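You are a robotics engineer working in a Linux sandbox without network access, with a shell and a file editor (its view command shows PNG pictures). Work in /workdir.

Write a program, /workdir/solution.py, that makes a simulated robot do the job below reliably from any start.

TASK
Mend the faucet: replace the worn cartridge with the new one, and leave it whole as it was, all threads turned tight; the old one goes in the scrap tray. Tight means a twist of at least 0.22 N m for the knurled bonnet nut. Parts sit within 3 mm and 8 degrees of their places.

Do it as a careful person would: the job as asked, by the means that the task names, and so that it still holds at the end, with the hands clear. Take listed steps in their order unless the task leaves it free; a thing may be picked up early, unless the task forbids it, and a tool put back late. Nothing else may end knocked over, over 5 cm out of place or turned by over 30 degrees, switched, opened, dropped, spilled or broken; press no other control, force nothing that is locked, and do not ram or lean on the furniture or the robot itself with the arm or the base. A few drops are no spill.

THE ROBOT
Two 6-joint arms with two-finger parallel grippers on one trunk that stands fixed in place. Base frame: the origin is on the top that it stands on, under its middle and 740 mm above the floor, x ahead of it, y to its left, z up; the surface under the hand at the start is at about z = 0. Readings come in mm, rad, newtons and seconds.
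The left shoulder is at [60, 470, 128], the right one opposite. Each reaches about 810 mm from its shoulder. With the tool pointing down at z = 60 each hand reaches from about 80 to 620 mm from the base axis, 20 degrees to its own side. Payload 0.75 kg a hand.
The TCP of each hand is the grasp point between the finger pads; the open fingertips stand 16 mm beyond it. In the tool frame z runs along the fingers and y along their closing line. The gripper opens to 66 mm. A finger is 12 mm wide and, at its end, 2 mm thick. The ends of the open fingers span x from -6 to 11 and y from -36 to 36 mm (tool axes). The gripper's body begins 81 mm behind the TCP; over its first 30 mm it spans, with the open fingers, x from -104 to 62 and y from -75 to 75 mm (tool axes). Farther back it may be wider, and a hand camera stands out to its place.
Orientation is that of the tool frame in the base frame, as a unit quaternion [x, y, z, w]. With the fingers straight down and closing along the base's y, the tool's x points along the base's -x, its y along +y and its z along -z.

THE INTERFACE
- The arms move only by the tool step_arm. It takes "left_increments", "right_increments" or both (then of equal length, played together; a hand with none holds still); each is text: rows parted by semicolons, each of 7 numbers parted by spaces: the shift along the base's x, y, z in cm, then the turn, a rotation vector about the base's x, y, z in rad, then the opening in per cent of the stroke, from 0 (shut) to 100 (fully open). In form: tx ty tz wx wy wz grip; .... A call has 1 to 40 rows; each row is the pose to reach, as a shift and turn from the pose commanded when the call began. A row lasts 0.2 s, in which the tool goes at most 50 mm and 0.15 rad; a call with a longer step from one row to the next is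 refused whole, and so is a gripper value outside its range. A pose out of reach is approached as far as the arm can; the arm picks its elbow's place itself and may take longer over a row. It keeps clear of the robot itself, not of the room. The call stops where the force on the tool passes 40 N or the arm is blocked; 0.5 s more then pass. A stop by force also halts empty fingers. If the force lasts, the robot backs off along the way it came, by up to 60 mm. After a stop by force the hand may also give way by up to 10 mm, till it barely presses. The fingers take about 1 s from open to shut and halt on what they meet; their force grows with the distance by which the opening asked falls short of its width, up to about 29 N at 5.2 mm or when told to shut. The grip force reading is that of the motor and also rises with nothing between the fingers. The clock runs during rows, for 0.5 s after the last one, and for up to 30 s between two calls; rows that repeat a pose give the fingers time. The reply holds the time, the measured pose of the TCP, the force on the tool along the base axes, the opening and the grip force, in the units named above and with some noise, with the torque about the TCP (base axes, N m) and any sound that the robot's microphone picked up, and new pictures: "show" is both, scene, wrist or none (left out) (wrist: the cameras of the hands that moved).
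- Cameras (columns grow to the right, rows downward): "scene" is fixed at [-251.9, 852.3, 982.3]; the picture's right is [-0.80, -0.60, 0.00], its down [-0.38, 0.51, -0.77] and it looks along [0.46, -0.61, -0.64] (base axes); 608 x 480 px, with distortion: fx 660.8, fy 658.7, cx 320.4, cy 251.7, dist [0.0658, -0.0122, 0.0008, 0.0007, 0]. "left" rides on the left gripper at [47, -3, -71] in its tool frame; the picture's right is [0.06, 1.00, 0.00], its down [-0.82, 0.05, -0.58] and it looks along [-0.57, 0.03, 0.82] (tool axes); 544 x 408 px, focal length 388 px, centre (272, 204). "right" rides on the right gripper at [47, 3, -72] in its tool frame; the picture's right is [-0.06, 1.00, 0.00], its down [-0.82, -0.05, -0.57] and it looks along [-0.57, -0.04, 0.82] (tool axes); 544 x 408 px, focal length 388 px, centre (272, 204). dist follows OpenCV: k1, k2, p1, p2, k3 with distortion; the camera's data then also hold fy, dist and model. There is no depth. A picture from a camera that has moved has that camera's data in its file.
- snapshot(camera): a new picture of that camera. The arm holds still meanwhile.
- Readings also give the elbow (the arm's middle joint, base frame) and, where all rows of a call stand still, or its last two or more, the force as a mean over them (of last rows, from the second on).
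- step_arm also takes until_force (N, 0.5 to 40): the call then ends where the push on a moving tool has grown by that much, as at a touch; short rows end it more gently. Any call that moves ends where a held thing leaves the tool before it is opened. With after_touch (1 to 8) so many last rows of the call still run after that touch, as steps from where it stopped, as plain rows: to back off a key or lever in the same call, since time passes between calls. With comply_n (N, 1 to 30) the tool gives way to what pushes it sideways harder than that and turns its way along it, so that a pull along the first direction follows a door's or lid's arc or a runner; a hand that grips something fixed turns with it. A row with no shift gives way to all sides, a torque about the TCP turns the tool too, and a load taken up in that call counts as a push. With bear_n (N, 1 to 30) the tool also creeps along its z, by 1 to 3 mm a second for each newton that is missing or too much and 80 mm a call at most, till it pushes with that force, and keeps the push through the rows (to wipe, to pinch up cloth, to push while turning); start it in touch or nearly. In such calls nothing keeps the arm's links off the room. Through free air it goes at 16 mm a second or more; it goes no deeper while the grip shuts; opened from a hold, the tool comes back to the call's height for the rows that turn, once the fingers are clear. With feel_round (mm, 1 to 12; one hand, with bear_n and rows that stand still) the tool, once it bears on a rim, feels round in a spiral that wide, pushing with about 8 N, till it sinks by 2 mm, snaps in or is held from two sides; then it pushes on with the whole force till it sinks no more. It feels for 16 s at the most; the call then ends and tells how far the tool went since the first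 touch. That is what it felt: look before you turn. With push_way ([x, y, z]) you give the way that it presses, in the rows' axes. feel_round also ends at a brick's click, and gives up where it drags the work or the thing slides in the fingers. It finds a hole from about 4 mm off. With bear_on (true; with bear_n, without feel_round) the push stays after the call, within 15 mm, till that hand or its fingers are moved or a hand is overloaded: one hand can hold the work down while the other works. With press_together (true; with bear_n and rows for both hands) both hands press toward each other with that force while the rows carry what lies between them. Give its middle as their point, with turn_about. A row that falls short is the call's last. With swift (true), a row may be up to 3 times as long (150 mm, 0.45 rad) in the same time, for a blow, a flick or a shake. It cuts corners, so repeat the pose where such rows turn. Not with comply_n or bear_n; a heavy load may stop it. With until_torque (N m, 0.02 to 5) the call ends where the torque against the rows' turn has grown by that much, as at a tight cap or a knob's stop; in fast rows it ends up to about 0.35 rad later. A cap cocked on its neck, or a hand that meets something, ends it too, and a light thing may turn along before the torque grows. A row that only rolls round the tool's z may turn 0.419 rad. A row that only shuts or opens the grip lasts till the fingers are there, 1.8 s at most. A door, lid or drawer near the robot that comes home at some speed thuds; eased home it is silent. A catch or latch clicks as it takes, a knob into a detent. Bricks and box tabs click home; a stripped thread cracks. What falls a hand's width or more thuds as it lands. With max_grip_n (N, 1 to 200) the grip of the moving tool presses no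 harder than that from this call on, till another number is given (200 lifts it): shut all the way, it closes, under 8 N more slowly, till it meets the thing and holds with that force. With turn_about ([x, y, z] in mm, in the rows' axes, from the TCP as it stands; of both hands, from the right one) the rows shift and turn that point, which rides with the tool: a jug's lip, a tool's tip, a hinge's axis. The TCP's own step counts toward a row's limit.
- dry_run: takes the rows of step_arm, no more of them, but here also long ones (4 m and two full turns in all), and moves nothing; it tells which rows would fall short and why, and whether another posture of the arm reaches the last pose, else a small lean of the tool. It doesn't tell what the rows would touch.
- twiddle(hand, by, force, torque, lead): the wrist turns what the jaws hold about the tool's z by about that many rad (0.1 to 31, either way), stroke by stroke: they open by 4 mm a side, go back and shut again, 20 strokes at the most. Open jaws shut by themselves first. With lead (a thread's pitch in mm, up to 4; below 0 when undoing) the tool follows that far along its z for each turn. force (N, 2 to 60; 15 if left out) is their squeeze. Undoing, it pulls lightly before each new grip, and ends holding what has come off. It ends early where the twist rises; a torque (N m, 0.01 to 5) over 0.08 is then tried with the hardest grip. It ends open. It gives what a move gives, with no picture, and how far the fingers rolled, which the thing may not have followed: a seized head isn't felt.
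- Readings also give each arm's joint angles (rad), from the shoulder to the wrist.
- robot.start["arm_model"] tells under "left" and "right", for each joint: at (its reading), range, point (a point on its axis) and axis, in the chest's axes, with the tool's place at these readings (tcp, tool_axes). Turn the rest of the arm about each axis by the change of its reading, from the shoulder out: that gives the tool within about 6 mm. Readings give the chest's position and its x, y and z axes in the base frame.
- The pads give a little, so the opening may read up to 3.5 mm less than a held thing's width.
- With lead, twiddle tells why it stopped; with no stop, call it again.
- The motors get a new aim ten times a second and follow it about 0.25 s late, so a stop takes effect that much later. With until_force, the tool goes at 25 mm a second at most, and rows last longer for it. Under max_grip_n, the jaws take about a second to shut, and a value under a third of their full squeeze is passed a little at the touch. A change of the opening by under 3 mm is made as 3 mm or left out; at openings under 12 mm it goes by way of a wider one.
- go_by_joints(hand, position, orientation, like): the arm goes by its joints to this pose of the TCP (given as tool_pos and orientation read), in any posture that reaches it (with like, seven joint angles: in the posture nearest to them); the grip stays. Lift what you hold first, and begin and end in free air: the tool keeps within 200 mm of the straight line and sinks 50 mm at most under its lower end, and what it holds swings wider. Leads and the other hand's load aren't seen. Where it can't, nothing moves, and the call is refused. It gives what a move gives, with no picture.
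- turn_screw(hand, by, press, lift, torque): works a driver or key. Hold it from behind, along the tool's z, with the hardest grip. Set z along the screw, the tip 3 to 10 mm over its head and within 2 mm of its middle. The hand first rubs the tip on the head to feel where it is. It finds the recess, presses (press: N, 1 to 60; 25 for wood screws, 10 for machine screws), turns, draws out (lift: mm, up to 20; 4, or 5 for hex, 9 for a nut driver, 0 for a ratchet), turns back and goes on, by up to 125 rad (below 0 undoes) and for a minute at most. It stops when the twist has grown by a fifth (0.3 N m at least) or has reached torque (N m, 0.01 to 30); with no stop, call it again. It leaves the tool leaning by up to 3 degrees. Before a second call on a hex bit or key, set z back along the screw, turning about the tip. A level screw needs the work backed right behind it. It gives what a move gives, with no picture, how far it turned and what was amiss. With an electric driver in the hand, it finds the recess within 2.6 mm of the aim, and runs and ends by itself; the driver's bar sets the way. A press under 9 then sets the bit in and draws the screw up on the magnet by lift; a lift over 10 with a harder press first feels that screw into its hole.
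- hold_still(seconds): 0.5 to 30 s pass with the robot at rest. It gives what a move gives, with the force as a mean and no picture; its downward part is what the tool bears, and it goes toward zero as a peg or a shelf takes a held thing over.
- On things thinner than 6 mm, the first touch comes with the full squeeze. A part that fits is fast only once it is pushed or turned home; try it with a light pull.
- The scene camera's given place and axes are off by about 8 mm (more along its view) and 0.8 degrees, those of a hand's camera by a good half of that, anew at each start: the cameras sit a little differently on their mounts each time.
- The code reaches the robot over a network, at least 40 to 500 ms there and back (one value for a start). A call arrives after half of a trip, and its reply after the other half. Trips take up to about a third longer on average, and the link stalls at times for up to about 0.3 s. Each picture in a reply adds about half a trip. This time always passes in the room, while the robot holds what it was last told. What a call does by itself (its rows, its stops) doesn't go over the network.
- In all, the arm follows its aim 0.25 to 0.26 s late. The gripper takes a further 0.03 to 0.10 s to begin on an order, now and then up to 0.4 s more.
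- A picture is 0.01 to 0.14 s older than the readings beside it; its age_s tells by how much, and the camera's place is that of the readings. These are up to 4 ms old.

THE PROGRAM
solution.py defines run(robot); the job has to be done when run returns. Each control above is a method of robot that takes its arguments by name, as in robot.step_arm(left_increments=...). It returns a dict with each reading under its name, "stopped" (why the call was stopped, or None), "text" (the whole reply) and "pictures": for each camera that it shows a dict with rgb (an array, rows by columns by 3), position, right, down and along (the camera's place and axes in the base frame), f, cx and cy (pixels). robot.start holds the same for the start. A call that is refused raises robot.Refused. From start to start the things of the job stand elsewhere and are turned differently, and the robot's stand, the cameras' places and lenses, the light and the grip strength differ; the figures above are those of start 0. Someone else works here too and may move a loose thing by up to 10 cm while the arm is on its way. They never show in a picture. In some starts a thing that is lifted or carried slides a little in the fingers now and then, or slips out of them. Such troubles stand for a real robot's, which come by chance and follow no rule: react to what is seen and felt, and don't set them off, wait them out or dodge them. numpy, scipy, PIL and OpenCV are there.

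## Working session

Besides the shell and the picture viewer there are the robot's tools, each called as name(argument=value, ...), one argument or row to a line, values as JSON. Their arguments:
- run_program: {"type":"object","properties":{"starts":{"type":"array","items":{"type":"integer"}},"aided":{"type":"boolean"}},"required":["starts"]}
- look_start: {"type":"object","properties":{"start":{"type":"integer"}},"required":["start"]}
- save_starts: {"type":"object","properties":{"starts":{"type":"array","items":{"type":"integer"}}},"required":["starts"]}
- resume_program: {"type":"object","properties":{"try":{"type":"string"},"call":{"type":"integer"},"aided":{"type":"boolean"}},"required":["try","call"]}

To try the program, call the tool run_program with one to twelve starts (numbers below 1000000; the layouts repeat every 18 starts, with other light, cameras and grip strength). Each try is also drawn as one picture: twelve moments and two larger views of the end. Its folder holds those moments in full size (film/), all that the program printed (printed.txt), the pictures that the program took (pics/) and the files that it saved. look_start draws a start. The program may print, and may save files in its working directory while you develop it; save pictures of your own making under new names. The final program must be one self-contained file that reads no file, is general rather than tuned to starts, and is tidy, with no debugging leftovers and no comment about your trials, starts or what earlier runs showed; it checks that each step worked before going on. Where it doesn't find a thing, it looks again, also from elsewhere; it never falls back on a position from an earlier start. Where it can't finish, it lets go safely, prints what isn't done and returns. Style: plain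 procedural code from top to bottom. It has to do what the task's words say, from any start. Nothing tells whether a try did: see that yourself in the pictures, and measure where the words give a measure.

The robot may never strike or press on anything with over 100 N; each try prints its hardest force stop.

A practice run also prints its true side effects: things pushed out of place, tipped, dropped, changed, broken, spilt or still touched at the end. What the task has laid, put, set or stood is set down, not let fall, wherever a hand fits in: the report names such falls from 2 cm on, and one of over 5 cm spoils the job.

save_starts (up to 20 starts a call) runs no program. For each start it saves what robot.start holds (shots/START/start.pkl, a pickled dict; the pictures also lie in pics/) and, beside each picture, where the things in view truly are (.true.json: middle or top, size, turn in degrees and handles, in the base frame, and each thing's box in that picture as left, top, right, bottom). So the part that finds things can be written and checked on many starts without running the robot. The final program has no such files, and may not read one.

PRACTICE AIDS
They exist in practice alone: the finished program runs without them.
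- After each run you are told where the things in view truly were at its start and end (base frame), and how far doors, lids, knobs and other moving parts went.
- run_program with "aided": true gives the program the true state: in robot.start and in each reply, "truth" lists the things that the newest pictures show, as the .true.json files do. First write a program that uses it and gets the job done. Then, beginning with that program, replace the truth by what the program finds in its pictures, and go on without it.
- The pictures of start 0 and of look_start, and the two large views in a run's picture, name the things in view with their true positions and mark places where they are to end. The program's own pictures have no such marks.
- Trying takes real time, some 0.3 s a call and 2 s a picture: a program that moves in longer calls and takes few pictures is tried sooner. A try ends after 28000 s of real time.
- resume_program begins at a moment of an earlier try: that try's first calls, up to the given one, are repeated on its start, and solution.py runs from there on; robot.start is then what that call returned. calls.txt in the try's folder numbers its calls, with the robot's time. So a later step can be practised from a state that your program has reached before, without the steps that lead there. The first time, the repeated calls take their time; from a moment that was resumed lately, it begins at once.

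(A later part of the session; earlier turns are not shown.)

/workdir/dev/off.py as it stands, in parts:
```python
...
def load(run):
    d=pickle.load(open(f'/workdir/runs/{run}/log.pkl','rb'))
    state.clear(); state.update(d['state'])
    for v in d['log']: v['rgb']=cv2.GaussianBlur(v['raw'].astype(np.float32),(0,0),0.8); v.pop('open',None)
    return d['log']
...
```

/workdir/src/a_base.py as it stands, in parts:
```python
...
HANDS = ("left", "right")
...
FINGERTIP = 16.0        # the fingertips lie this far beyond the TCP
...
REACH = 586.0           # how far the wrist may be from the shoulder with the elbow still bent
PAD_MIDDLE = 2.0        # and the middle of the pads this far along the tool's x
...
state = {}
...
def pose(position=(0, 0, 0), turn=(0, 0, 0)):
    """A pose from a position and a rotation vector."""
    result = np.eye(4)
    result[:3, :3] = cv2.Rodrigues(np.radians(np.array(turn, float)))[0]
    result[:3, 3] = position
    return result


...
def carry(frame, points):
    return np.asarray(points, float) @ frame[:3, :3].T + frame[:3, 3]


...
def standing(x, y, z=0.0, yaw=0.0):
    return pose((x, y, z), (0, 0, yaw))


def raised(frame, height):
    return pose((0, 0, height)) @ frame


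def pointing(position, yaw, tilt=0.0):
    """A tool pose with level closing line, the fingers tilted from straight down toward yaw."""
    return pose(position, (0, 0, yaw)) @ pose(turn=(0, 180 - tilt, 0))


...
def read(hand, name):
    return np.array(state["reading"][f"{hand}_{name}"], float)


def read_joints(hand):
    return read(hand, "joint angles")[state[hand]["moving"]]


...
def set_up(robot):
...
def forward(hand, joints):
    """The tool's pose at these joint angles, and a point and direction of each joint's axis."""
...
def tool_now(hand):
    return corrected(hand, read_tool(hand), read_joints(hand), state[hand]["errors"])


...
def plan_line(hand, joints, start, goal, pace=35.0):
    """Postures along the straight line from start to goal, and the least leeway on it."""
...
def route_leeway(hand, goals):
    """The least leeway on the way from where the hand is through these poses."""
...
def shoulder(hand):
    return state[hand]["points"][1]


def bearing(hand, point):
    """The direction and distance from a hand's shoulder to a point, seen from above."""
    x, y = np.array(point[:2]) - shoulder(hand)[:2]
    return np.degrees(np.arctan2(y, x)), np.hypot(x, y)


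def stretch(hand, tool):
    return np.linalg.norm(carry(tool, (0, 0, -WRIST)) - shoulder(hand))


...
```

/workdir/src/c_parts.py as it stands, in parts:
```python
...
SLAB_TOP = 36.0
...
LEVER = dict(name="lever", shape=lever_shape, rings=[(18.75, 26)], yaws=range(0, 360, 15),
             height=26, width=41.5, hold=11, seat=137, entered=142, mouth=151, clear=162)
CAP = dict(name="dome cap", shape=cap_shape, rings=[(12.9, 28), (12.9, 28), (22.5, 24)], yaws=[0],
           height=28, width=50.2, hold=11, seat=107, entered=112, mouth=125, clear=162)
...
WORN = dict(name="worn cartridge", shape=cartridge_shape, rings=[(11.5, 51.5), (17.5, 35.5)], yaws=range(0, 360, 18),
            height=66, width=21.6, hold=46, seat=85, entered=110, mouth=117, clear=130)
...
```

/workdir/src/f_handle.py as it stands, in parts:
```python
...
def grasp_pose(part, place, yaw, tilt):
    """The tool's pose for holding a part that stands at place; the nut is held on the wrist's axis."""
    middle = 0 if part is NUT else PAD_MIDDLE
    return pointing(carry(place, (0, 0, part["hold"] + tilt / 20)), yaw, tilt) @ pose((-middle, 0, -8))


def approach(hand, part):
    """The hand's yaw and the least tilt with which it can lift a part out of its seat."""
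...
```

```bash
cd /workdir; grep -n "^#2[2-4][0-9] \|look" runs/026_start4/trace.txt | awk -F: '$1>255 && $1<310' | cut -c1-260; echo; grep "^#42[5-9] \|^#43[0-6] " runs/026_start4/trace.txt | cut -c1-220
```

```text
265:#214 move<travel<look_at<loca r t=417.2 p=[285.5  35.8 194.1] yaw=65.4 z=[ 8.5 18.8] F=[-4.3, -7.5, -2.9] T=[-0.07, 0.15, -0.08] w=66.1 
266:#215 move<travel<look_at<loca r t=418.6 p=[288.5  45.2 184.6] yaw=66.0 z=[ 8.8 19.6] F=[-1.4, -5.3, -0.3] T=[-0.09, 0.12, -0.06] w=66.1 
267:#216 look<look<look_at<locate r t=419.9 p=[288.4  45.4 184.6] yaw=66.0 z=[ 8.8 19.8] F=[-0.8, -5.0, -1.0] T=[-0.05, 0.09, -0.08] w=66.1 
268:   look 27 faucet [276.0, 63.0, 59.0] yaw -55.0 tilt 0 z [0.0, 117.0]; new cartridge [330.0, 356.0, 37.0] yaw -140.0 tilt 0 z [4.0, 70.0]; knurled bonnet nut [105.0, 271.0, 8.0] yaw -120.0 tilt 0 z [0.0, 16.0]; chrome dome cap [81.0, 177.0, 14.0] yaw -85.0
269:**   locate #216 OPENED [308.2  88.2  -1.2] yaw -55.0 moved [ 0.7  1.9 -1.8] tilt 22 looks 1
273:#220 move<come_down<grasp<tak r t=425.2 p=[308.4  89.3 181.3] yaw=66.0 z=[ 9.  20.2] F=[0.5, 1.6, 2.6] T=[-0.05, 0.09, -0.03] w=66.1 
274:#221 settle<come_down<grasp<t r t=426.3 p=[307.8  86.9 173.7] yaw=66.1 z=[ 8.7 19.2] F=[-1.9, -3.2, -0.3] T=[0.05, -0.02, -0.06] w=66.1 
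275:#222 move<come_down<grasp<tak r t=427.9 p=[307.9  87.4 130.7] yaw=66.1 z=[ 8.3 19.2] F=[4.5, 8.1, 1.3] T=[-0.09, 0.05, -0.05] w=66.1 
276:#223 settle<come_down<grasp<t r t=429.0 p=[307.7  85.9 129.4] yaw=66.0 z=[ 8.3 18.8] F=[3.0, 5.7, -1.4] T=[0.09, 0.02, -0.03] w=66.1 
277:#224 settle<come_down<grasp<t r t=430.2 p=[307.6  85.5 133. ] yaw=66.1 z=[ 8.3 18.9] F=[1.9, 4.9, -1.4] T=[-0.12, 0.01, -0.04] w=66.1 
278:#225 settle<come_down<grasp<t r t=431.3 p=[308.4  85.9 135.7] yaw=66.0 z=[ 8.7 19.3] F=[0.0, 1.6, -2.7] T=[-0.09, 0.06, -0.02] w=66.1 
279:#226 settle<come_down<grasp<t r t=432.5 p=[309.3  87.4 141.8] yaw=66.0 z=[ 8.9 19.7] F=[-0.5, -2.9, -3.2] T=[0.09, 0.0, 0.05] w=66.1 
280:#227 settle<come_down<grasp<t r t=433.6 p=[309.8  88.2 143. ] yaw=66.0 z=[ 9.2 20. ] F=[4.9, 9.9, 0.8] T=[-0.11, 0.08, 0.06] w=66.1 
281:#228 settle<come_down<grasp<t r t=434.8 p=[309.8  88.3 141.3] yaw=66.0 z=[ 9.2 20. ] F=[5.6, 11.6, 1.8] T=[-0.1, -0.01, 0.04] w=66.1 
282:#229 settle<come_down<grasp<t r t=435.9 p=[308.3  87.4 138.7] yaw=66.0 z=[ 8.7 19.7] F=[4.4, 9.7, 1.6] T=[0.03, -0.05, 0.09] w=66.1 
283:#230 set_grip<shut_on<grasp<t r t=438.6 p=[307.3  86.4 141. ] yaw=65.9 z=[ 8.6 19.7] F=[-1.3, 0.2, 0.2] T=[0.0, 0.01, 0.0] w=21.4 stopped in row 3 (right hand): the held thing left the tool; the commanded pose is now the measured one
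284:#231 creep<draw_out<take_off< r t=440.1 p=[307.3  86.4 140.9] yaw=65.9 z=[ 8.6 19.7] u=[308.2  88.1  83.8] F=[-1.2, -4.2, -7.2] T=[0.23, -0.09, 0.03] w=21.4 
285:#232 creep<draw_out<take_off< r t=441.7 p=[307.1  86.1 141.1] yaw=65.7 z=[ 8.6 19.6] u=[307.9  87.7  84. ] F=[-2.8, -5.4, -9.2] T=[0.35, -0.21, -0.04] w=21.4 
286:#233 creep<draw_out<take_off< r t=443.2 p=[307.   86.1 141.3] yaw=65.7 z=[ 8.4 19.2] u=[307.7  87.4  84.2] F=[-2.6, -5.3, -12.2] T=[0.31, -0.16, 0.0] w=21.4 
287:#234 creep<draw_out<take_off< r t=444.8 p=[306.7  85.7 141.7] yaw=65.8 z=[ 8.2 18.9] u=[307.1  86.6  84.5] F=[-2.2, -4.8, -12.1] T=[0.32, -0.22, -0.02] w=21.4 
288:#235 creep<draw_out<take_off< r t=446.3 p=[306.3  84.5 142.1] yaw=65.7 z=[ 8.2 18.5] u=[306.7  85.   85. ] F=[-2.9, -5.6, -13.9] T=[0.3, -0.18, -0.01] w=21.4 
289:#236 creep<draw_out<take_off< r t=447.9 p=[305.6  82.9 143.5] yaw=65.8 z=[ 7.9 18.1] u=[305.7  83.   86.3] F=[-4.1, -9.8, -14.6] T=[0.23, -0.12, -0.01] w=21.4 
290:#237 creep<draw_out<take_off< r t=449.4 p=[305.2  82.7 144. ] yaw=65.8 z=[ 7.9 17.8] u=[305.3  82.4  86.8] F=[-3.7, -8.2, -16.4] T=[0.23, -0.19, -0.01] w=21.4 
291:#238 creep<draw_out<take_off< r t=451.0 p=[304.5  81.6 145. ] yaw=65.9 z=[ 7.7 17.5] u=[304.4  80.9  87.8] F=[-3.7, -8.1, -17.6] T=[0.25, -0.17, -0.03] w=21.4 
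292:#239 creep<draw_out<take_off< r t=452.6 p=[304.3  80.9 145.4] yaw=65.9 z=[ 7.5 17.4] u=[304.   80.1  88.3] F=[-2.4, -4.5, -16.7] T=[0.22, -0.16, 0.0] w=21.4 
293:#240 creep<draw_out<take_off< r t=454.1 p=[303.4  80.1 150. ] yaw=65.9 z=[ 7.4 17.1] u=[303.1  79.   92.9] F=[-6.4, -13.7, -19.9] T=[0.12, -0.1, -0.02] w=21.4 
294:#241 creep<draw_out<take_off< r t=455.7 p=[303.5  80.1 150.1] yaw=65.9 z=[ 7.3 17. ] u=[303.1  78.9  93. ] F=[-2.0, -3.1, -16.7] T=[0.21, -0.19, -0.01] w=21.4 
295:#242 creep<draw_out<take_off< r t=457.2 p=[302.4  79.1 151.4] yaw=65.9 z=[ 7.2 16.6] u=[301.8  77.6  94.3] F=[-3.7, -7.9, -19.6] T=[0.2, -0.22, -0.03] w=21.4 
296:#243 creep<draw_out<take_off< r t=458.8 p=[301.8  78.8 154.8] yaw=66.0 z=[ 7.2 16.5] u=[301.2  77.1  97.7] F=[-3.6, -8.9, -20.2] T=[0.16, -0.1, -0.04] w=21.4 
297:#244 creep<draw_out<take_off< r t=460.3 p=[301.1  78.2 156.4] yaw=66.0 z=[ 7.  16.4] u=[300.4  76.4  99.3] F=[-3.7, -6.5, -20.1] T=[0.22, -0.16, -0.02] w=21.4 
298:#245 creep<draw_out<take_off< r t=461.8 p=[301.   77.8 160.1] yaw=66.0 z=[ 7.  16.4] u=[300.3  76.  102.9] F=[-4.1, -7.0, -19.8] T=[0.21, -0.11, -0.05] w=21.4 
299:#246 creep<draw_out<take_off< r t=463.4 p=[300.5  77.3 161.3] yaw=66.0 z=[ 6.8 16.3] u=[299.6  75.4 104.1] F=[-4.2, -5.6, -19.6] T=[0.2, -0.11, -0.05] w=21.4 
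300:#247 creep<draw_out<take_off< r t=464.9 p=[307.3  77.1 186.4] yaw=65.5 z=[ 8.2 18.4] u=[307.6  77.5 129.2] F=[0.5, -0.5, -4.5] T=[0.06, -0.04, -0.06] w=21.4 
302:#248 move<lift<take_off<remov r t=466.3 p=[306.9  78.1 195.8] yaw=65.5 z=[ 8.6 19.6] u=[307.7  79.8 138.7] F=[4.0, 8.5, 1.0] T=[-0.08, 0.03, -0.04] w=21.4 
303:#249 look<look<check_grip<tak r t=467.6 p=[306.8  78.1 196.2] yaw=65.5 z=[ 8.6 19.6] u=[307.6  79.8 139.1] F=[4.4, 8.1, 0.3] T=[-0.09, 0.0, -0.09] w=21.4 
304:   look 28 faucet [277.0, 61.0, 59.0] yaw -56.0 tilt 0 z [0.0, 117.0]; new cartridge [330.0, 356.0, 37.0] yaw -140.0 tilt 0 z [4.0, 70.0]; knurled bonnet nut [105.0, 271.0, 8.0] yaw -120.0 tilt 0 z [0.0, 16.0]; chrome dome cap [81.0, 177.0, 14.0] yaw -85.0
306:#250 move<travel<look_at<surv r t=469.2 p=[307.   78.6 203.4] yaw=65.6 z=[ 8.8 20.1] u=[311.6  87.6 148.2] F=[-2.4, -2.1, -4.1] T=[0.05, -0.04, -0.07] w=21.4 
307:#251 move<travel<look_at<surv r t=472.7 p=[ 245.5 -320.8  259.2] yaw=35.8 z=[-10.2  -7. ] u=[ 226.9 -334.8  208.2] F=[3.1, 2.9, 1.2] T=[0.04, -0.09, -0.06] w=21.4 
308:#252 look<look<look_at<survey r t=474.1 p=[ 245.5 -320.9  259.1] yaw=35.8 z=[-10.2  -7. ] u=[ 226.8 -334.9  208.1] F=[2.9, 4.3, 2.4] T=[0.06, -0.03, -0.08] w=21.4 
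309:   look 29 faucet [277.0, 61.0, 59.0] yaw -56.0 tilt 0 z [0.0, 117.0]; new cartridge [330.0, 356.0, 37.0] yaw -140.0 tilt 0 z [4.0, 70.0]; knurled bonnet nut [105.0, 271.0, 8.0] yaw -120.0 tilt 0 z [0.0, 16.0]; chrome dome cap [81.0, 177.0, 14.0] yaw -85.0

#425 settle<turn_nut<tighten_ l t=789.3 p=[306.6  86.  129.4] yaw=83.1 z=[-0.3  0.8] F=[3.9, -7.1, 1.3] T=[0.04, 0.02, -0.01] w=65.9 
#426 set_grip<shut_on<turn_nu l t=791.5 p=[306.7  86.9 128.6] yaw=83.3 z=[-0.3  0.8] F=[4.2, -8.0, -0.4] T=[0.1, -0.01, -0.09] w=45.4 
#427 roll<turn_nut<tighten_nu l t=799.5 p=[307.9  90.4 129.6] yaw=-99.6 z=[-2.2  4.5] F=[1.0, 0.3, 0.3] T=[-0.03, 0.13, -0.31] w=44.8 stopped in row 26 (left hand): the torque grew by the amount asked; the commanded pose
#428 tighten_nut<screw_on<do_ l t=801.2 p=[307.9  90.5 129.6] yaw=-99.7 z=[-2.2  4.5] F=[-3.9, 5.4, -0.6] T=[-0.03, -0.54, 0.31] w=44.8 
#429 tighten_nut<screw_on<do_ l t=803.0 p=[308.   90.4 129.6] yaw=-100.9 z=[-2.2  4.4] F=[-1.7, 2.2, 0.7] T=[0.0, -0.47, 0.36] w=44.8 
#430 tighten_nut<screw_on<do_ l t=804.7 p=[308.1  90.4 129.6] yaw=-102.4 z=[-2.2  4.4] F=[-1.4, 0.5, 0.9] T=[0.08, -0.46, 0.44] w=44.8 
#431 tighten_nut<screw_on<do_ l t=806.5 p=[308.   90.3 129.5] yaw=-103.7 z=[-2.3  4.3] F=[-1.5, 1.8, 0.8] T=[0.05, -0.41, 0.48] w=44.8 
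#432 tighten_nut<screw_on<do_ l t=808.2 p=[308.1  90.1 129.4] yaw=-105.1 z=[-2.4  4.3] F=[-2.9, 2.3, -0.4] T=[0.08, -0.44, 0.53] w=44.8 
#433 tighten_nut<screw_on<do_ l t=810.0 p=[308.1  90.1 129.5] yaw=-106.1 z=[-2.4  4.2] F=[-3.3, 3.4, 0.5] T=[-0.1, -0.34, 0.59] w=44.8 
#434 roll<tighten_nut<screw_o l t=811.1 p=[308.1  90.1 129.5] yaw=-106.3 z=[-2.3  4.2] F=[-0.8, 2.6, -0.8] T=[-0.17, -0.16, -0.27] w=44.8 
#435 set_grip<open_hand<tight l t=813.1 p=[308.1  90.  129.5] yaw=-105.9 z=[-2.4  4.2] F=[0.0, 1.4, -0.4] T=[0.03, 0.02, -0.06] w=65.9 
#436 move<lift<tighten_nut<sc l t=814.8 p=[308.3  89.7 162.3] yaw=-105.8 z=[-2.8  5. ] F=[0.7, 0.5, -3.1] T=[-0.06, -0.03, -0.04] w=65.9 
```

```bash
cd /workdir; cat runs/026_start0/printed.txt | cut -c1-200; grep "^#2[0-3][0-9] " runs/026_start0/trace.txt | cut -c1-230; ls shots; cat dev/off.py; cat dev/t11.py
```

```text
  calibrate #21 left [370.   -7.3   0. ] yaw -115.1 lean [0. 0.] d=569 [  0.    0.4  -0.7  -0.5   2.4   0.    0.4   4.    0.1   2.5 -10.2   0.2  -0.7   0.4]
  calibrate #38 right [376.4  -7.5   0. ] yaw -115.2 lean [0. 0.] d=560 [-0.   0.5 -0.6 -0.4  0.5  0.6  0.3  2.1  1.2  1.9  0.   0.4  0.4 -0.3]
== call 45 put_aside lever
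  locate #48 WHOLE [376.5  -7.4   0.2] yaw -114.9 l moved [0.1 0.  0.2] tilt 14 looks 1
#65 creep<draw_out<take_off<remove<put_a heard: pop
  draw_out #67 True 7 steps Fz -14..-4 side 10
  check_grip #69 0.78 [  0.2  -0.3 -19.5] yaw -120.1 lean [-0.4 -0.6]
  set_down #80 [ -15. -250.    0.] yaw -11.3 3 steps Fz 1..12 side 3
== call 80 put_aside dome cap
  locate #84 OPENED [377.2  -9.5   0.3] yaw -116.5 l moved [ 0.7 -2.1  0.2] tilt 6 looks 1
#95 creep<draw_out<take_off<remove<put_a heard: pop
  draw_out #97 True 8 steps Fz -13..-3 side 9
  check_grip #99 0.76 [ -1.4  -0.4 -18.7] yaw -170.3 lean [-1.3 -0.5]
  set_down #112 [  45. -180.    0.] yaw -77.3 4 steps Fz 2..14 side 2
== call 112 put_aside bonnet nut
  locate #116 OPENED [377.  -12.6   0.1] yaw -117.8 l moved [-0.2 -3.1 -0.2] tilt 0 looks 1
  turn_nut #128 279 T=-0.1 F=[3.2 4.5 3.4]
  turn_nut #135 279 T=-0.09 F=[ 6.5 12.2  1.2]
#137 roll<turn_nut<unscrew_nut<remove<put right hand out of reach, approached as far as the arm can: row 5 (row 5: the arm is stretched; short by 2.0 mm and 0.122 rad)
#138 settle<turn_nut<unscrew_nut<remove<p right hand out of reach, approached as far as the arm can: row 8 (row 8: the arm is stretched; short by 3.0 mm and 0.07 rad)
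#143 roll<turn_nut<unscrew_nut<remove<put right hand out of reach, approached as far as the arm can: row 21 (row 21: the arm is stretched; short by 2.0 mm and 0.14 rad)
  turn_nut #143 155 T=-0.11 F=[ 0.1  2.4 -1.2]
#145 roll<turn_nut<unscrew_nut<remove<put right hand out of reach, approached as far as the arm can: row 3 (row 3: the arm is stretched; short by 3.0 mm and 0.262 rad)
  turn_nut #152 279 T=-0.1 F=[-1.6 -0.3 -5.9]
#154 roll<turn_nut<unscrew_nut<remove<put right hand out of reach, approached as far as the arm can: row 6 (row 6: the arm is stretched; short by 2.0 mm and 0.314 rad)
#155 settle<turn_nut<unscrew_nut<remove<p right hand out of reach, approached as far as the arm can: row 9 (row 9: the arm is stretched; short by 2.0 mm and 0.052 rad)
#162 roll<turn_nut<unscrew_nut<remove<put right hand out of reach, approached as far as the arm can: row 22 (row 22: the arm is stretched; short by 3.0 mm and 0.07 rad)
  turn_nut #162 167 T=-0.07 F=[ 0.8 -1.1  3. ]
  locate #166 OPENED [377.7 -12.   -0.7] yaw -117.9 l moved [ 0.7  0.6 -0.8] tilt 6 looks 1
  draw_out #181 True 4 steps Fz -4..-2 side 5
  check_grip #183 0.41 [  1.9  -0.1 -19.1] yaw -173.2 lean [-0.4 -0. ]
  set_down #196 [  75. -270.    0.] yaw -87.4 5 steps Fz 2..23 side 9
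== call 196 scrap worn cartridge
  locate #200 OPENED [377.7 -12.   -0.3] yaw -117.9 l moved [-0.   0.   0.4] tilt 8 looks 1
  draw_out #216 True 8 steps Fz -14..-4 side 10
  check_grip #218 0.84 [  1.   -0.3 -54.4] yaw -172.2 lean [-2.5 -0. ]
  find_scrap_tray #245 [ 331. -287.] looks 13
  check_grip #246 0.87 [  1.2  -0.2 -54.2] yaw -172.5 lean [-2.8 -0.1]
  set_down #257 [ 330.6 -287.2    4. ] yaw -139.0 l 4 steps Fz 2..10 side 2
  find_scrap_tray #260 [ 332. -278.] looks 1
== call 260 fit_cartridge new cartridge
  locate #266 EMPTY [370.8 -14.9   0.8] yaw -117.5 l moved [-0.6 -3.4  1.1] tilt 14 looks 1
  locate #270 new cartridge [328.5 313.1   6.1] yaw 12.4 moved [1.1 0.3 0.9] tilt 0 looks 1
  locate #274 new cartridge [327.9 315.2   5.3] yaw 121.0 moved [-0.6  2.  -0.8] tilt 0 looks 1
  locate #279 new cartridge [326.6 313.8   5.8] yaw 119.1 moved [-1.3 -1.3  0.5] tilt 14 looks 1
Setback: the left hand did not get hold of the new cartridge
Stopped: no recovery yet. Not done: fit the new cartridge, screw the bonnet nut tight, press on the dome cap, press on the lever
#200 look<look<look_at<locate r t=323.7 p=[359.1 -36.1 177. ] yaw=55.0 z=[4.4 6.5] F=[3.6, 5.5, 1.5] T=[-0.04, 0.05, 0.06] w=66.0 
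#201 move<travel<come_down<gr r t=324.9 p=[376.7 -14.1 198.5] yaw=54.8 z=[6.4 9.1] F=[-6.5, -8.7, -2.9] T=[0.03, -0.07, 0.06] w=66.0 
#202 move<come_down<grasp<tak r t=325.7 p=[377.7 -12.1 175.7] yaw=54.8 z=[4.6 6.4] F=[-7.0, -8.6, -3.0] T=[0.06, -0.01, -0.04] w=66.0 
#203 move<come_down<grasp<tak r t=327.1 p=[379.8  -8.8 138.2] yaw=55.3 z=[4.5 6.5] F=[3.5, 5.1, 2.5] T=[-0.09, 0.01, -0.07] w=66.0 
#204 nudge<settle<come_down<g r t=327.8 p=[378.4 -10.5 134.7] yaw=55.7 z=[4.1 6. ] F=[0.5, 2.6, 0.2] T=[0.05, -0.1, -0.11] w=66.0 
#205 settle<come_down<grasp<t r t=328.6 p=[378.2 -10.1 134.8] yaw=55.7 z=[4.  6.2] F=[5.2, 7.4, 1.5] T=[-0.08, 0.02, 0.07] w=66.0 
#206 settle<come_down<grasp<t r t=329.4 p=[378.7 -11.6 135.2] yaw=55.1 z=[4.4 6. ] F=[7.5, 10.1, 1.4] T=[-0.03, 0.08, 0.05] w=66.0 
#207 settle<come_down<grasp<t r t=330.2 p=[378.2 -11.7 138.3] yaw=55.0 z=[4.6 6.4] F=[6.0, 9.9, 1.7] T=[-0.04, 0.0, -0.08] w=66.0 
#208 set_grip<shut_on<grasp<t r t=332.2 p=[377.7 -11.3 139.2] yaw=55.3 z=[4.4 6.7] F=[4.6, 8.0, 0.9] T=[-0.11, -0.04, -0.02] w=21.6 
#209 creep<draw_out<take_off< r t=333.4 p=[377.7 -11.5 139.2] yaw=55.3 z=[4.4 6.8] u=[377.6 -12.1  84.7] F=[0.8, 2.5, -6.5] T=[0.2, -0.24, -0.02] w=21.6 
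#210 creep<draw_out<take_off< r t=334.5 p=[377.  -13.1 140.6] yaw=55.2 z=[4.1 6.4] u=[376.6 -14.1  86.2] F=[-4.2, -4.8, -13.6] T=[0.24, -0.22, -0.04] w=21.6 
#211 creep<draw_out<take_off< r t=335.7 p=[377.  -13.4 143.5] yaw=55.2 z=[4.1 6.2] u=[376.6 -14.5  89.1] F=[-5.4, -5.7, -14.3] T=[0.25, -0.2, -0.02] w=21.6 
#212 creep<draw_out<take_off< r t=336.9 p=[376.9 -13.6 146.8] yaw=55.2 z=[4.1 6.2] u=[376.5 -14.7  92.4] F=[-3.4, -4.2, -13.7] T=[0.22, -0.19, -0.01] w=21.6 
#213 creep<draw_out<take_off< r t=338.0 p=[376.7 -14.2 150.4] yaw=55.2 z=[4.  6.1] u=[376.2 -15.4  96. ] F=[-4.4, -6.2, -13.9] T=[0.26, -0.19, -0.03] w=21.6 
#214 creep<draw_out<take_off< r t=339.2 p=[376.4 -14.4 155.6] yaw=55.1 z=[4. 6.] u=[376.  -15.7 101.2] F=[-3.1, -2.3, -8.3] T=[0.12, -0.13, 0.01] w=21.6 
#215 creep<draw_out<take_off< r t=340.4 p=[376.7 -14.4 161.9] yaw=55.1 z=[4.1 6.4] u=[376.4 -15.4 107.5] F=[-1.9, -1.7, -4.3] T=[0.01, -0.04, -0.02] w=21.6 
#216 creep<draw_out<take_off< r t=341.5 p=[378.1 -12.8 176. ] yaw=55.2 z=[4.7 7.2] u=[378.3 -12.9 121.6] F=[-5.3, -8.2, -4.4] T=[0.08, -0.07, 0.02] w=21.6 
#217 move<lift<take_off<remov r t=342.7 p=[378.8 -12.4 184. ] yaw=54.8 z=[5.2 7.4] u=[379.6 -12.3 129.6] F=[-3.5, -5.1, -4.5] T=[0.01, -0.07, 0.03] w=21.6 
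#218 look<look<check_grip<tak r t=343.6 p=[378.8 -12.3 184.2] yaw=54.8 z=[5.2 7.7] u=[379.6 -11.9 129.8] F=[-3.0, -5.0, -3.2] T=[0.0, -0.07, 0.02] w=21.6 
#219 move<travel<look_at<surv r t=344.5 p=[379.2 -11.5 195.7] yaw=54.9 z=[5.7 8.5] u=[381.1  -9.  141.4] F=[1.0, 1.6, -3.0] T=[0.02, -0.07, 0.02] w=21.6 
#220 move<travel<look_at<surv r t=347.3 p=[ 252.3 -323.5  260.6] yaw=35.3 z=[-10.3  -7.1] u=[ 237.6 -334.2  209.3] F=[2.6, 2.5, 1.6] T=[0.09, 0.0, -0.07] w=21.6 
#221 look<look<look_at<survey r t=348.3 p=[ 252.2 -323.6  260.6] yaw=35.3 z=[-10.3  -7.1] u=[ 237.4 -334.3  209.3] F=[3.6, 3.4, 0.8] T=[0.05, -0.03, -0.08] w=21.6 
#222 move<travel<look_at<surv r t=349.7 p=[ 321.8 -286.1  239.2] yaw=34.1 z=[-12.2  -8.6] u=[ 305.2 -298.   188.8] F=[-4.3, -2.1, -3.6] T=[0.04, -0.09, 0.0] w=21.6 
#223 look<look<look_at<survey r t=350.6 p=[ 322.  -286.   239.2] yaw=34.1 z=[-12.3  -8.6] u=[ 305.3 -297.9  188.8] F=[-4.4, -2.6, -2.3] T=[0.04, -0.04, -0.02] w=21.6 
#224 move<travel<look_at<surv r t=352.8 p=[ 299.  -334.6  240.4] yaw=75.8 z=[ -4.4 -13.9] u=[ 293.6 -354.   189.9] F=[4.1, 2.4, 1.2] T=[0.03, -0.03, -0.09] w=21.6 
#225 look<look<look_at<survey r t=353.8 p=[ 298.9 -334.6  240.4] yaw=75.9 z=[ -4.4 -13.9] u=[ 293.5 -354.   189.9] F=[3.2, 2.5, 0.6] T=[0.01, -0.04, -0.06] w=21.6 
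#226 move<travel<look_at<surv r t=356.0 p=[ 329.3 -277.4  239.4] yaw=35.1 z=[-12.1  -9.5] u=[ 312.8 -290.1  189.2] F=[-4.0, -3.6, -3.0] T=[0.04, -0.09, 0.09] w=21.6 
#227 look<look<look_at<survey r t=357.0 p=[ 329.6 -277.2  239.9] yaw=35.1 z=[-12.1  -9.5] u=[ 313.1 -289.9  189.7] F=[-4.3, -3.2, -3.7] T=[0.0, -0.07, 0.07] w=21.6 
#228 move<travel<look_at<surv r t=358.4 p=[ 269.4 -313.8  240.4] yaw=35.1 z=[-12.   -8.7] u=[ 253.  -325.9  189.9] F=[3.7, 3.2, 0.9] T=[-0.13, 0.01, -0.02] w=21.6 
#229 look<look<look_at<survey r t=359.4 p=[ 269.3 -313.8  240.3] yaw=35.1 z=[-12.   -8.7] u=[ 252.9 -325.9  189.8] F=[4.0, 3.1, 0.3] T=[-0.11, -0.02, -0.04] w=21.6 
#230 move<travel<look_at<surv r t=361.4 p=[ 346.1 -310.3  238.3] yaw=73.9 z=[ -5.1 -13.6] u=[ 339.9 -329.3  187.7] F=[-4.6, -2.4, -3.8] T=[0.05, -0.01, -0.07] w=21.6 
#231 look<look<look_at<survey r t=362.3 p=[ 346.3 -310.3  238.4] yaw=73.9 z=[ -5.1 -13.6] u=[ 340.1 -329.3  187.8] F=[-4.2, -1.8, -2.9] T=[0.05, 0.03, -0.06] w=21.6 
#232 move<travel<look_at<surv r t=364.9 p=[ 210.2 -412.5  244.4] yaw=20.3 z=[-13.2  -5.8] u=[ 191.8 -420.4  193.8] F=[3.5, 1.4, 0.8] T=[-0.01, -0.09, 0.05] w=21.6 
#233 look<look<look_at<survey r t=365.9 p=[ 210.2 -412.7  244.3] yaw=20.3 z=[-13.2  -5.8] u=[ 191.8 -420.6  193.7] F=[2.4, 1.4, 0.9] T=[0.0, -0.06, 0.04] w=21.6 
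#234 move<travel<look_at<surv r t=367.5 p=[ 301.3 -360.6  236.9] yaw=22.2 z=[-14.1  -6. ] u=[ 282.2 -368.9  186.7] F=[-3.9, -2.3, -4.0] T=[0.08, -0.01, 0.04] w=21.6 
#235 look<look<look_at<survey r t=368.5 p=[ 301.5 -360.3  236.6] yaw=22.2 z=[-14.3  -5.9] u=[ 282.3 -368.5  186.4] F=[-3.5, -2.0, -3.8] T=[-0.01, -0.03, -0.01] w=21.6 
#236 move<travel<look_at<surv r t=371.1 p=[ 272.6 -319.6  240.3] yaw=81.7 z=[ -3.  -14.2] u=[ 269.2 -339.3  189.7] F=[3.8, 2.1, 1.3] T=[0.05, 0.05, -0.03] w=21.6 
#237 look<look<look_at<survey r t=372.1 p=[ 272.5 -319.6  240.3] yaw=81.7 z=[ -3.  -14.2] u=[ 269.1 -339.3  189.7] F=[3.3, 3.4, 1.2] T=[0.05, 0.0, -0.07] w=21.6 
#238 move<travel<look_at<surv r t=373.7 p=[ 186.4 -246.8  240.1] yaw=59.8 z=[ -6.7 -13.8] u=[ 177.1 -265.3  189.9] F=[-1.4, -3.5, -3.5] T=[0.03, -0.1, 0.09] w=21.6 
#239 look<look<look_at<survey r t=374.6 p=[ 186.4 -246.7  240.2] yaw=59.8 z=[ -6.8 -13.7] u=[ 177.  -265.2  189.9] F=[-0.8, -3.7, -3.1] T=[0.1, -0.08, 0.09] w=21.6 
0
1
10
11
12
13
14
15
16
17
2
3
4
5
6
7
8
9
# offline access to the program's functions and logs
import glob, pickle, sys
exec(''.join(open(f).read() for f in sorted(glob.glob('/workdir/src/*.py'))))
np.set_printoptions(precision=2, suppress=True, linewidth=170)
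def fmt(T): return f"{T[:3,3].round(1)} yaw {heading(T):.1f} lean {np.degrees(T[:2,2]).round(1)}"
def load(run):
    d=pickle.load(open(f'/workdir/runs/{run}/log.pkl','rb'))
    state.clear(); state.update(d['state'])
    for v in d['log']: v['rgb']=cv2.GaussianBlur(v['raw'].astype(np.float32),(0,0),0.8); v.pop('open',None)
    return d['log']
def overlay(view,items,s=1.0,reach=3,mask=False,gamma=0.8,crop=None):
    im=(255*(view['raw']/255.)**gamma).astype(np.uint8)
    if mask: im[open_area(view)==0]//=2
    im=cv2.resize(im,None,fx=s,fy=s,interpolation=cv2.INTER_CUBIC)
    def pt(p,col,r=1): 
        if np.abs(p).max()<5000: cv2.circle(im,tuple(int(x*16) for x in (p+.5)*s-.5),int(r*16),col,-1,cv2.LINE_AA,4)
    for shape,T in items:
        o,d=shape(inverse(T)[:3,3])
        for p in project(view,T,o[:,:3]): pt(p,(255,0,255),0.8)
        for p,_,_ in d: pt(project(view,T,p),(255,255,0),1.5)
        if reach:
            m=measure(view,T,shape,reach)
            for p,e in zip(m[1],misfit(view,T,m)): pt(p,(0,255,0) if abs(e)<1.2 else (255,128,0),0.8)
    if crop: im=im[int(crop[1]*s):int(crop[3]*s),int(crop[0]*s):int(crop[2]*s)]
    return im
def tile(ims,cols,out='/workdir/pics/v.png',labels=None):
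    ims=[np.ascontiguousarray(i[::-1,::-1]) for i in ims]
    h=max(i.shape[0] for i in ims);w=max(i.shape[1] for i in ims)
    M=np.zeros((h*((len(ims)+cols-1)//cols),w*cols,3),np.uint8)
    for k,i in enumerate(ims):
        if labels: cv2.putText(i,str(labels[k]),(4,14),cv2.FONT_HERSHEY_SIMPLEX,0.45,(255,255,0),1,cv2.LINE_AA)
        M[(k//cols)*h:(k//cols)*h+i.shape[0],(k%cols)*w:(k%cols)*w+i.shape[1]]=i
    cv2.imwrite(out,M[:,:,::-1])
def plot(panels,cols,w=300,h=240,out='/workdir/pics/v.png'):
    cols_=[(0,0,0),(220,0,0),(0,120,0),(0,0,220),(200,120,0),(150,0,150)]
    M=np.full((h*((len(panels)+cols-1)//cols),w*cols,3),255,np.uint8)
    for k,p in enumerate(panels):
        title,curves=p[0],[np.c_[np.arange(len(c)),c] if np.ndim(c)==1 else np.array(c) for c in p[1:]]
        a=np.vstack(curves);lo,hi=a.min(0),a.max(0)+1e-9
        o=np.array([(k%cols)*w,(k//cols)*h])
        f=lambda c:(o+[8,h-10]+(c-lo)/(hi-lo)*[w-16,-(h-34)]).astype(np.int32)
        if lo[1]<0<hi[1]: cv2.polylines(M,[f(np.array([[lo[0],0],[hi[0],0]]))],False,(190,190,190))
        for c,col in zip(curves,cols_):
            cv2.polylines(M,[f(c)],False,col,1,cv2.LINE_AA)
            for q in f(c): cv2.circle(M,tuple(int(x) for x in q),2,col,-1)
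        cv2.putText(M,f'{title} y {lo[1]:.2f}..{hi[1]:.2f} x {lo[0]:.0f}..{hi[0]:.0f}',tuple(int(x) for x in o+[4,14]),cv2.FONT_HERSHEY_SIMPLEX,0.4,(0,0,0),1,cv2.LINE_AA)
        cv2.rectangle(M,tuple(int(x) for x in o),tuple(int(x) for x in o+[w,h]),(120,120,120))
    cv2.imwrite(out,M[:,:,::-1])
exec(open('/workdir/dev/off.py').read())
L=load(sys.argv[1]); idx=[int(a) for a in sys.argv[3:]] or range(len(L))
print(len(L))
tile([overlay(L[i],[],float(sys.argv[2])) for i in idx],int(1700/(544*float(sys.argv[2]))),labels=list(idx))
```

```bash
cd /workdir; grep "^#28[0-9] " runs/026_start0/trace.txt | cut -c1-260; ls shots/0 shots/0/pics; python3 -c "
import json
for s in range(18):
    d=json.load(open(f'shots/{s}/pics/000_scene.true.json'))
    if s==0: print(json.dumps(d)[:1800])
"; ls dev; grep -n "snap" -r runs/025_start4/trace.txt runs/025_start4/printed.txt 2>/dev/null | cut -c1-250
```

```text
#280 move<travel<come_down<gr l t=442.0 p=[328.9 315.7 112. ] yaw=179.3 z=[-14.4   0.4] F=[3.9, -1.2, -0.9] T=[0.0, -0.06, -0.07] w=66.0 
#281 move<come_down<grasp<pic l t=442.8 p=[326.3 314.4 100.8] yaw=179.5 z=[-13.7  -0.1] F=[1.9, 0.0, 1.6] T=[0.04, 0.03, -0.04] w=66.0 
#282 settle<come_down<grasp<p l t=443.5 p=[326.4 314.   98.6] yaw=179.5 z=[-13.4  -0.1] F=[-0.1, 0.1, 2.2] T=[0.04, 0.05, -0.08] w=66.0 
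#283 move<come_down<grasp<pic l t=444.9 p=[327.6 314.   61.4] yaw=179.7 z=[-13.7   0.2] F=[0.6, 0.3, 3.5] T=[0.04, 0.05, 0.01] w=66.0 
#284 nudge<settle<come_down<g l t=445.6 p=[326.8 314.3  60.2] yaw=179.7 z=[-13.8   0.2] F=[0.3, 0.2, 1.6] T=[0.07, 0.03, 0.02] w=66.0 
#285 set_grip<shut_on<grasp<p l t=447.2 p=[326.3 313.8  60.1] yaw=179.7 z=[-13.9   0.2] F=[0.3, 0.5, 2.8] T=[0.12, 0.05, 0.01] w=33.3 
shots/0:
pics
start.pkl

shots/0/pics:
000_left.json
000_left.png
000_left.true.json
000_right.json
000_right.png
000_right.true.json
000_scene.json
000_scene.png
000_scene.true.json
{"time_s": 0.0, "things": [{"name": "faucet", "centre": [343.0, 8.0, 59.0], "size": [180.0, 171.0, 117.0], "yaw": -115.0, "tilt": 0, "foot_top_z": [0.0, 117.0], "box": [331, 241, 385, 304]}, {"name": "new cartridge", "centre": [334.0, 314.0, 37.0], "size": [35.0, 38.0, 66.0], "yaw": 119.0, "tilt": 0, "foot_top_z": [4.0, 70.0], "box": [229, 354, 251, 387]}, {"name": "chrome dome cap", "centre": [375.0, -7.0, 121.0], "size": [51.0, 51.0, 28.0], "yaw": -115.0, "tilt": 0, "foot_top_z": [107.0, 135.0], "box": [313, 230, 337, 248]}, {"name": "chrome lever handle", "centre": [341.0, 9.0, 150.0], "size": [44.0, 120.0, 26.0], "yaw": -115.0, "tilt": 0, "foot_top_z": [137.0, 163.0], "box": [315, 215, 353, 251]}, {"name": "scrap tray", "top": [330.0, -279.0, 4.0], "size": [154.0, 124.0], "yaw": -69.0}, {"name": "scrap tray", "centre": [330.0, -279.0, 15.0], "size": [160.0, 130.0, 30.0], "yaw": -69.0, "tilt": 0, "foot_top_z": [0.0, 30.0], "box": [374, 194, 438, 249]}, {"name": "white parts tray", "centre": [327.0, 364.0, 8.0], "size": [150.0, 120.0, 16.0], "yaw": -83.0, "tilt": 0, "foot_top_z": [0.0, 16.0], "box": [173, 357, 273, 443]}, {"name": "faucet leaflet", "centre": [614.0, 259.0, 133.0], "size": [420.0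, 193.0, 265.0], "yaw": -91.0, "tilt": 0, "foot_top_z": [0.0, 265.0], "box": [14, 142, 257, 388]}]}
base.py
cal.pkl
dbg.py
dims.py
e1.py
e10.py
e11.py
e12.py
e13.py
e14.py
e15.py
e16.py
e17.py
e18.py
e19.py
e2.py
e3.py
e4.py
e5.py
e6.py
e7.py
e8.py
e9.py
full.py
mont.py
off.py
t1.py
t10.py
t11.py
t12.py
t13.py
t14.py
t15.py
t16.py
t17.py
t18.py
t19.py
t2.py
t20.py
t21.py
t22.py
t3.py
t4.py
t5.py
t6.py
t7.py
t8.py
t9.py
vt.py
runs/025_start4/printed.txt:23:#47 l t=965.1 p=[304.6  90.6 125.2] yaw=-57.2 z=[ 0.3 -0.4] F=[-6.0, 7.2, 15.2] T=[0.2, -0.05, -0.03] w=50.2 heard: snap
runs/025_start4/printed.txt:24:[303.8  91.9 107. ] l t=965.1 p=[304.6  90.6 125.2] yaw=-57.2 z=[ 0.3 -0.4] F=[-6.0, 7.2, 15.2] T=[0.2, -0.05, -0.03] w=50.2 heard: snap
runs/025_start4/printed.txt:64:#117 l t=1071.9 p=[305.6  93.2 154.1] yaw=36.3 z=[-0.2 -1.2] F=[0.4, 1.6, 21.7] T=[0.5, 0.41, 0.01] w=41.2 heard: snap
runs/025_start4/printed.txt:65:[304.6  92.4 135.6] l t=1071.9 p=[305.6  93.2 154.1] yaw=36.3 z=[-0.2 -1.2] F=[0.4, 1.6, 21.7] T=[0.5, 0.41, 0.01] w=41.2 heard: snap
```

```bash
cd /workdir; cp -r src src_old2; cat > dev/t23.py <<'E'
exec(open('/workdir/dev/off.py').read())
import json, time
class R: pass
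def hand_balls(tool, opening):
    y = opening / 2
    half = [(2, y, 8, 8), (0, y + 6, -12, 16), (-2, y + 8, -38, 25), (-2, y + 8, -62, 26), (-6, 20, -88, 34), (-6, 55, -88, 34)]
    body = [(48, 0, -80, 24), (-93, 0, -115, 46), (-55, 0, -110, 30), (-10, 0, -130, 42), (-10, 0, -170, 42), (0, 0, -205, 36)]
    balls = np.array(half + [(x, -y, z, radius) for x, y, z, radius in half] + body)
    return np.c_[carry(tool, balls[:, :3]), balls[:, 3]]
def faucet_balls(faucet):
    balls = np.array([(0, 0, z, 30) for z in (55, 85, 115, 145)] + [(0, y, 80, 24) for y in (-40, -65, -90, -110)]
                     + [(0, y, z, 18) for y in (-40, -65, -90) for z in (156, 185)])
    return np.c_[carry(faucet, balls[:, :3]), balls[:, 3]]
def clearance(balls, others):
    gaps = np.linalg.norm(balls[:, None, :3] - others[:, :3], axis=2) - balls[:, None, 3] - others[:, 3]
    return min(gaps.min(), (balls[:, 2] - balls[:, 3])[balls[:, 3] > 20].min() - 30)
def plan(helper, faucet, working, width, lever):
    others = np.vstack([faucet_balls(faucet)[:None if lever else 8]] + [hand_balls(raised(working, r), width) for r in (0, 45)])
    outward = bearing(helper, faucet[:2, 3])[0]
    choices = []
    for x in (-60, 60):
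      for y in (-40, -10, 20):
        spot = carry(faucet, (x, y, SLAB_TOP))
        for swing in range(-75, 76, 15):
            for tilt in (20, 30, 40, 50):
                for roll_ in range(-135, 136, 45):
                    tool = pointing(spot, outward + swing, tilt) @ pose((-PAD_MIDDLE, 0, -FINGERTIP), (0, 0, roll_))
                    if stretch(helper, tool) > REACH: continue
                    room = min(clearance(hand_balls(tool @ pose((0, 0, -back)), 0), others) for back in (0, 50))
                    choices.append((min(room, 22) - tilt / 5 - abs(swing) / 30 - abs(roll_) / 90, room, x, y, swing, tilt, roll_, tool))
    choices.sort(key=lambda c: -c[0])
    for k, c in enumerate(choices[:40]):
        tool = c[-1]
        lw = route_leeway(helper, [tool @ pose((0, 0, -100)), tool])
        if lw > 0: return k, c[1:-1], lw
for s in range(18):
    r = R(); r.start = pickle.load(open(f'shots/{s}/start.pkl', 'rb')); set_up(r)
    th = {t['name']: t for t in json.load(open(f'shots/{s}/pics/000_scene.true.json'))['things']}
    f = th['faucet']; F = standing(*f['centre'][:2], 0, f['yaw']) @ pose((0, 35.5, 0))
    for h in HANDS:
        state[h]['faucet'] = F
        park_pose = pointing(shoulder(h) + (210, 0, 150), 0)
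        j = plan_line(h, read_joints(h), tool_now(h), park_pose)[0][-1]
        a = np.array(state['reading'][f'{h}_joint angles']); a[state[h]['moving']] = j
        T = forward(h, j)[0]
        state['reading'] = dict(state['reading'], **{f'{h}_joint angles': a, f'{h}_tool_pos': T[:3, 3], f'{h}_orientation': Rotation.from_matrix(T[:3, :3]).as_quat()})
    nearer = min(HANDS, key=lambda h: bearing(h, F[:2, 3])[1])
    print(s, F[:2, 3].round(), f['yaw'], nearer)
    for h, part in ((nearer, LEVER), (nearer, CAP), ('right', WORN)):
        yaw, tilt = approach(h, part)
        W = grasp_pose(part, raised(F, part['seat']), yaw, tilt)
        t = time.time()
        res = plan(HANDS[h == 'left'], F, W, part['width'], part is LEVER)
        print('    ', part['name'], 'tilt', tilt, res and (res[0], np.round(res[1]), round(res[2], 2)), round(time.time() - t, 1))
E
python3 dev/t23.py
```

```text
0 [375.  -7.] -115.0 right
     lever tilt 14 (0, array([  23.,  -60.,  -40.,  -45.,   30., -135.]), np.float64(0.52)) 0.5
     dome cap tilt 6 (0, array([ 19., -60., -40., -30.,  30., 135.]), np.float64(0.18)) 0.3
     worn cartridge tilt 10 (0, array([  22.,  -60.,  -40.,    0.,   30., -135.]), np.float64(0.25)) 0.3
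1 [324.  47.] -106.0 left
     lever tilt 0 (0, array([ 22.,  60., -40., -15.,  30., 135.]), np.float64(0.02)) 0.3
     dome cap tilt 0 (4, array([  19.,   60.,  -40.,  -15.,   40., -135.]), np.float64(0.16)) 0.4
     worn cartridge tilt 16 (0, array([  25.,  -60.,  -40.,    0.,   30., -135.]), np.float64(0.14)) 0.3
2 [299. -62.] -150.0 right
     lever tilt 0 (0, array([ 22., -60., -40., -75.,  30., 135.]), np.float64(0.46)) 0.3
     dome cap tilt 0 (0, array([ 25.,  60., -40.,  75.,  30., 135.]), np.float64(0.38)) 0.3
     worn cartridge tilt 0 (0, array([ 24.,  60., -40.,  60.,  30., 135.]), np.float64(0.48)) 0.3
3 [380.  84.] -134.0 left
     lever tilt 0 (0, array([ 25.,  60.,  20.,   0.,  30., 135.]), np.float64(0.38)) 0.2
     dome cap tilt 0 (0, array([ 21.,  60., -40., -45.,  40., -45.]), np.float64(0.51)) 0.2
     worn cartridge tilt 30 (0, array([  22.,  -60.,  -40.,  -45.,   20., -135.]), np.float64(0.52)) 0.3
4 [306.  82.] -56.0 left
     lever tilt 0 (0, array([ 21.,  60., -40.,  30.,  30., 135.]), np.float64(0.51)) 0.3
     dome cap tilt 0 (0, array([ 19.,  60., -40.,   0.,  40., 135.]), np.float64(0.02)) 0.3
     worn cartridge tilt 22 (0, array([  25.,  -60.,   20.,    0.,   30., -135.]), np.float64(0.11)) 0.3
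5 [324.  46.] -24.0 left
     lever tilt 0 (0, array([  22.,  -60.,  -40.,  -60.,   30., -135.]), np.float64(0.48)) 0.3
     dome cap tilt 0 (0, array([  22.,  -60.,  -40.,  -75.,   30., -135.]), np.float64(0.48)) 0.3
     worn cartridge tilt 16 (0, array([  21.,  -60.,   20.,    0.,   30., -135.]), np.float64(0.15)) 0.3
6 [338. -19.] -63.0 right
     lever tilt 0 (0, array([  25.,  -60.,   20.,  -15.,   30., -135.]), np.float64(0.32)) 0.3
     dome cap tilt 0 (4, array([  19.,  -60.,  -40.,   15.,   40., -135.]), np.float64(0.16)) 0.4
     worn cartridge tilt 2 (0, array([ 21., -60., -40.,  30.,  30., 135.]), np.float64(0.47)) 0.3
7 [326. -74.] -124.0 right
     lever tilt 0 (0, array([ 23., -60., -10., -60.,  30., 135.]), np.float64(0.46)) 0.3
     dome cap tilt 0 (0, array([  19.,  -60.,  -40.,    0.,   40., -135.]), np.float64(0.02)) 0.3
     worn cartridge tilt 0 (0, array([ 22.,  60., -40.,  60.,  30., 135.]), np.float64(0.26)) 0.3
8 [290. 151.] -90.0 left
     lever tilt 0 (0, array([  22.,   60.,  -40.,   15.,   30., -135.]), np.float64(0.27)) 0.2
     dome cap tilt 0 (0, array([ 17.,  60., -40.,   0.,  30., 135.]), np.float64(0.42)) 0.2
     worn cartridge tilt 36 (0, array([  22.,  -60.,  -40.,    0.,   20., -135.]), np.float64(0.32)) 0.3
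9 [277.  74.] -71.0 left
     lever tilt 0 (0, array([ 22.,  60., -40.,  15.,  30., 135.]), np.float64(0.32)) 0.3
     dome cap tilt 0 (3, array([  19.,   60.,  -40.,   15.,   40., -135.]), np.float64(0.06)) 0.4
     worn cartridge tilt 16 (0, array([  23.,  -60.,  -40.,    0.,   30., -135.]), np.float64(0.11)) 0.3
10 [206.  23.] -155.0 left
     lever tilt 0 (1, array([ 25.,  60.,  20., -30.,  30., 135.]), np.float64(0.25)) 0.4
     dome cap tilt 0 (1, array([  19.,   60.,   20.,  -15.,   40., -135.]), np.float64(0.13)) 0.4
     worn cartridge tilt 0 (0, array([ 24.,  60., -40.,  75.,  30., 135.]), np.float64(0.47)) 0.4
11 [285.  98.] -85.0 left
     lever tilt 0 (0, array([ 22.,  60., -40.,   0.,  30., 135.]), np.float64(0.31)) 0.3
     dome cap tilt 0 (0, array([  19.,   60.,  -40.,    0.,   40., -135.]), np.float64(0.01)) 0.3
     worn cartridge tilt 22 (0, array([  25.,  -60.,  -40.,    0.,   30., -135.]), np.float64(0.08)) 0.4
12 [240.  18.] -113.0 left
     lever tilt 0 (0, array([ 22.,  60.,  20.,   0.,  30., 135.]), np.float64(0.18)) 0.4
     dome cap tilt 0 (4, array([  19.,   60.,  -40.,  -15.,   40., -135.]), np.float64(0.16)) 0.5
     worn cartridge tilt 0 (0, array([ 21.,  60., -40.,  75.,  30., 135.]), np.float64(0.48)) 0.3
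13 [262.  45.] -82.0 left
     lever tilt 0 (0, array([  22.,   60.,  -10.,   30.,   30., -135.]), np.float64(0.17)) 0.3
     dome cap tilt 0 (2, array([  19.,   60.,  -40.,  -15.,   40., -135.]), np.float64(0.09)) 0.4
     worn cartridge tilt 8 (0, array([  25.,  -60.,  -40.,    0.,   30., -135.]), np.float64(0.11)) 0.3
14 [217.  64.] -171.0 left
     lever tilt 0 (0, array([ 25.,  60.,  20., -45.,  30., 135.]), np.float64(0.46)) 0.4
     dome cap tilt 0 (0, array([  19.,   60.,   20.,  -15.,   40., -135.]), np.float64(0.19)) 0.3
     worn cartridge tilt 8 (0, array([  22.,  -60.,  -40.,  -45.,   30., -135.]), np.float64(0.51)) 0.3
15 [303. -63.] -83.0 right
     lever tilt 0 (0, array([ 23., -60., -10., -15.,  30., 135.]), np.float64(0.1)) 0.4
     dome cap tilt 0 (3, array([  19.,  -60.,  -40.,  -15.,   40., -135.]), np.float64(0.08)) 0.3
     worn cartridge tilt 0 (0, array([  22.,  -60.,  -40.,    0.,   30., -135.]), np.float64(0.26)) 0.2
16 [331.  -8.] -146.0 right
     lever tilt 4 (0, array([ 22., -60., -10., -75.,  30., 135.]), np.float64(0.46)) 0.3
     dome cap tilt 0 (0, array([ 25.,  60., -40.,  75.,  30., 135.]), np.float64(0.48)) 0.3
     worn cartridge tilt 4 (0, array([ 24.,  60., -40.,  60.,  30., 135.]), np.float64(0.48)) 0.3
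17 [264. -67.] -117.0 right
     lever tilt 0 (0, array([ 23., -60., -10., -45.,  30., 135.]), np.float64(0.45)) 0.3
     dome cap tilt 0 (2, array([ 19., -60., -40., -15.,  40., 135.]), np.float64(0.11)) 0.3
     worn cartridge tilt 0 (2, array([ 19., -60., -10.,   0.,  40., 135.]), np.float64(0.01)) 0.4
```

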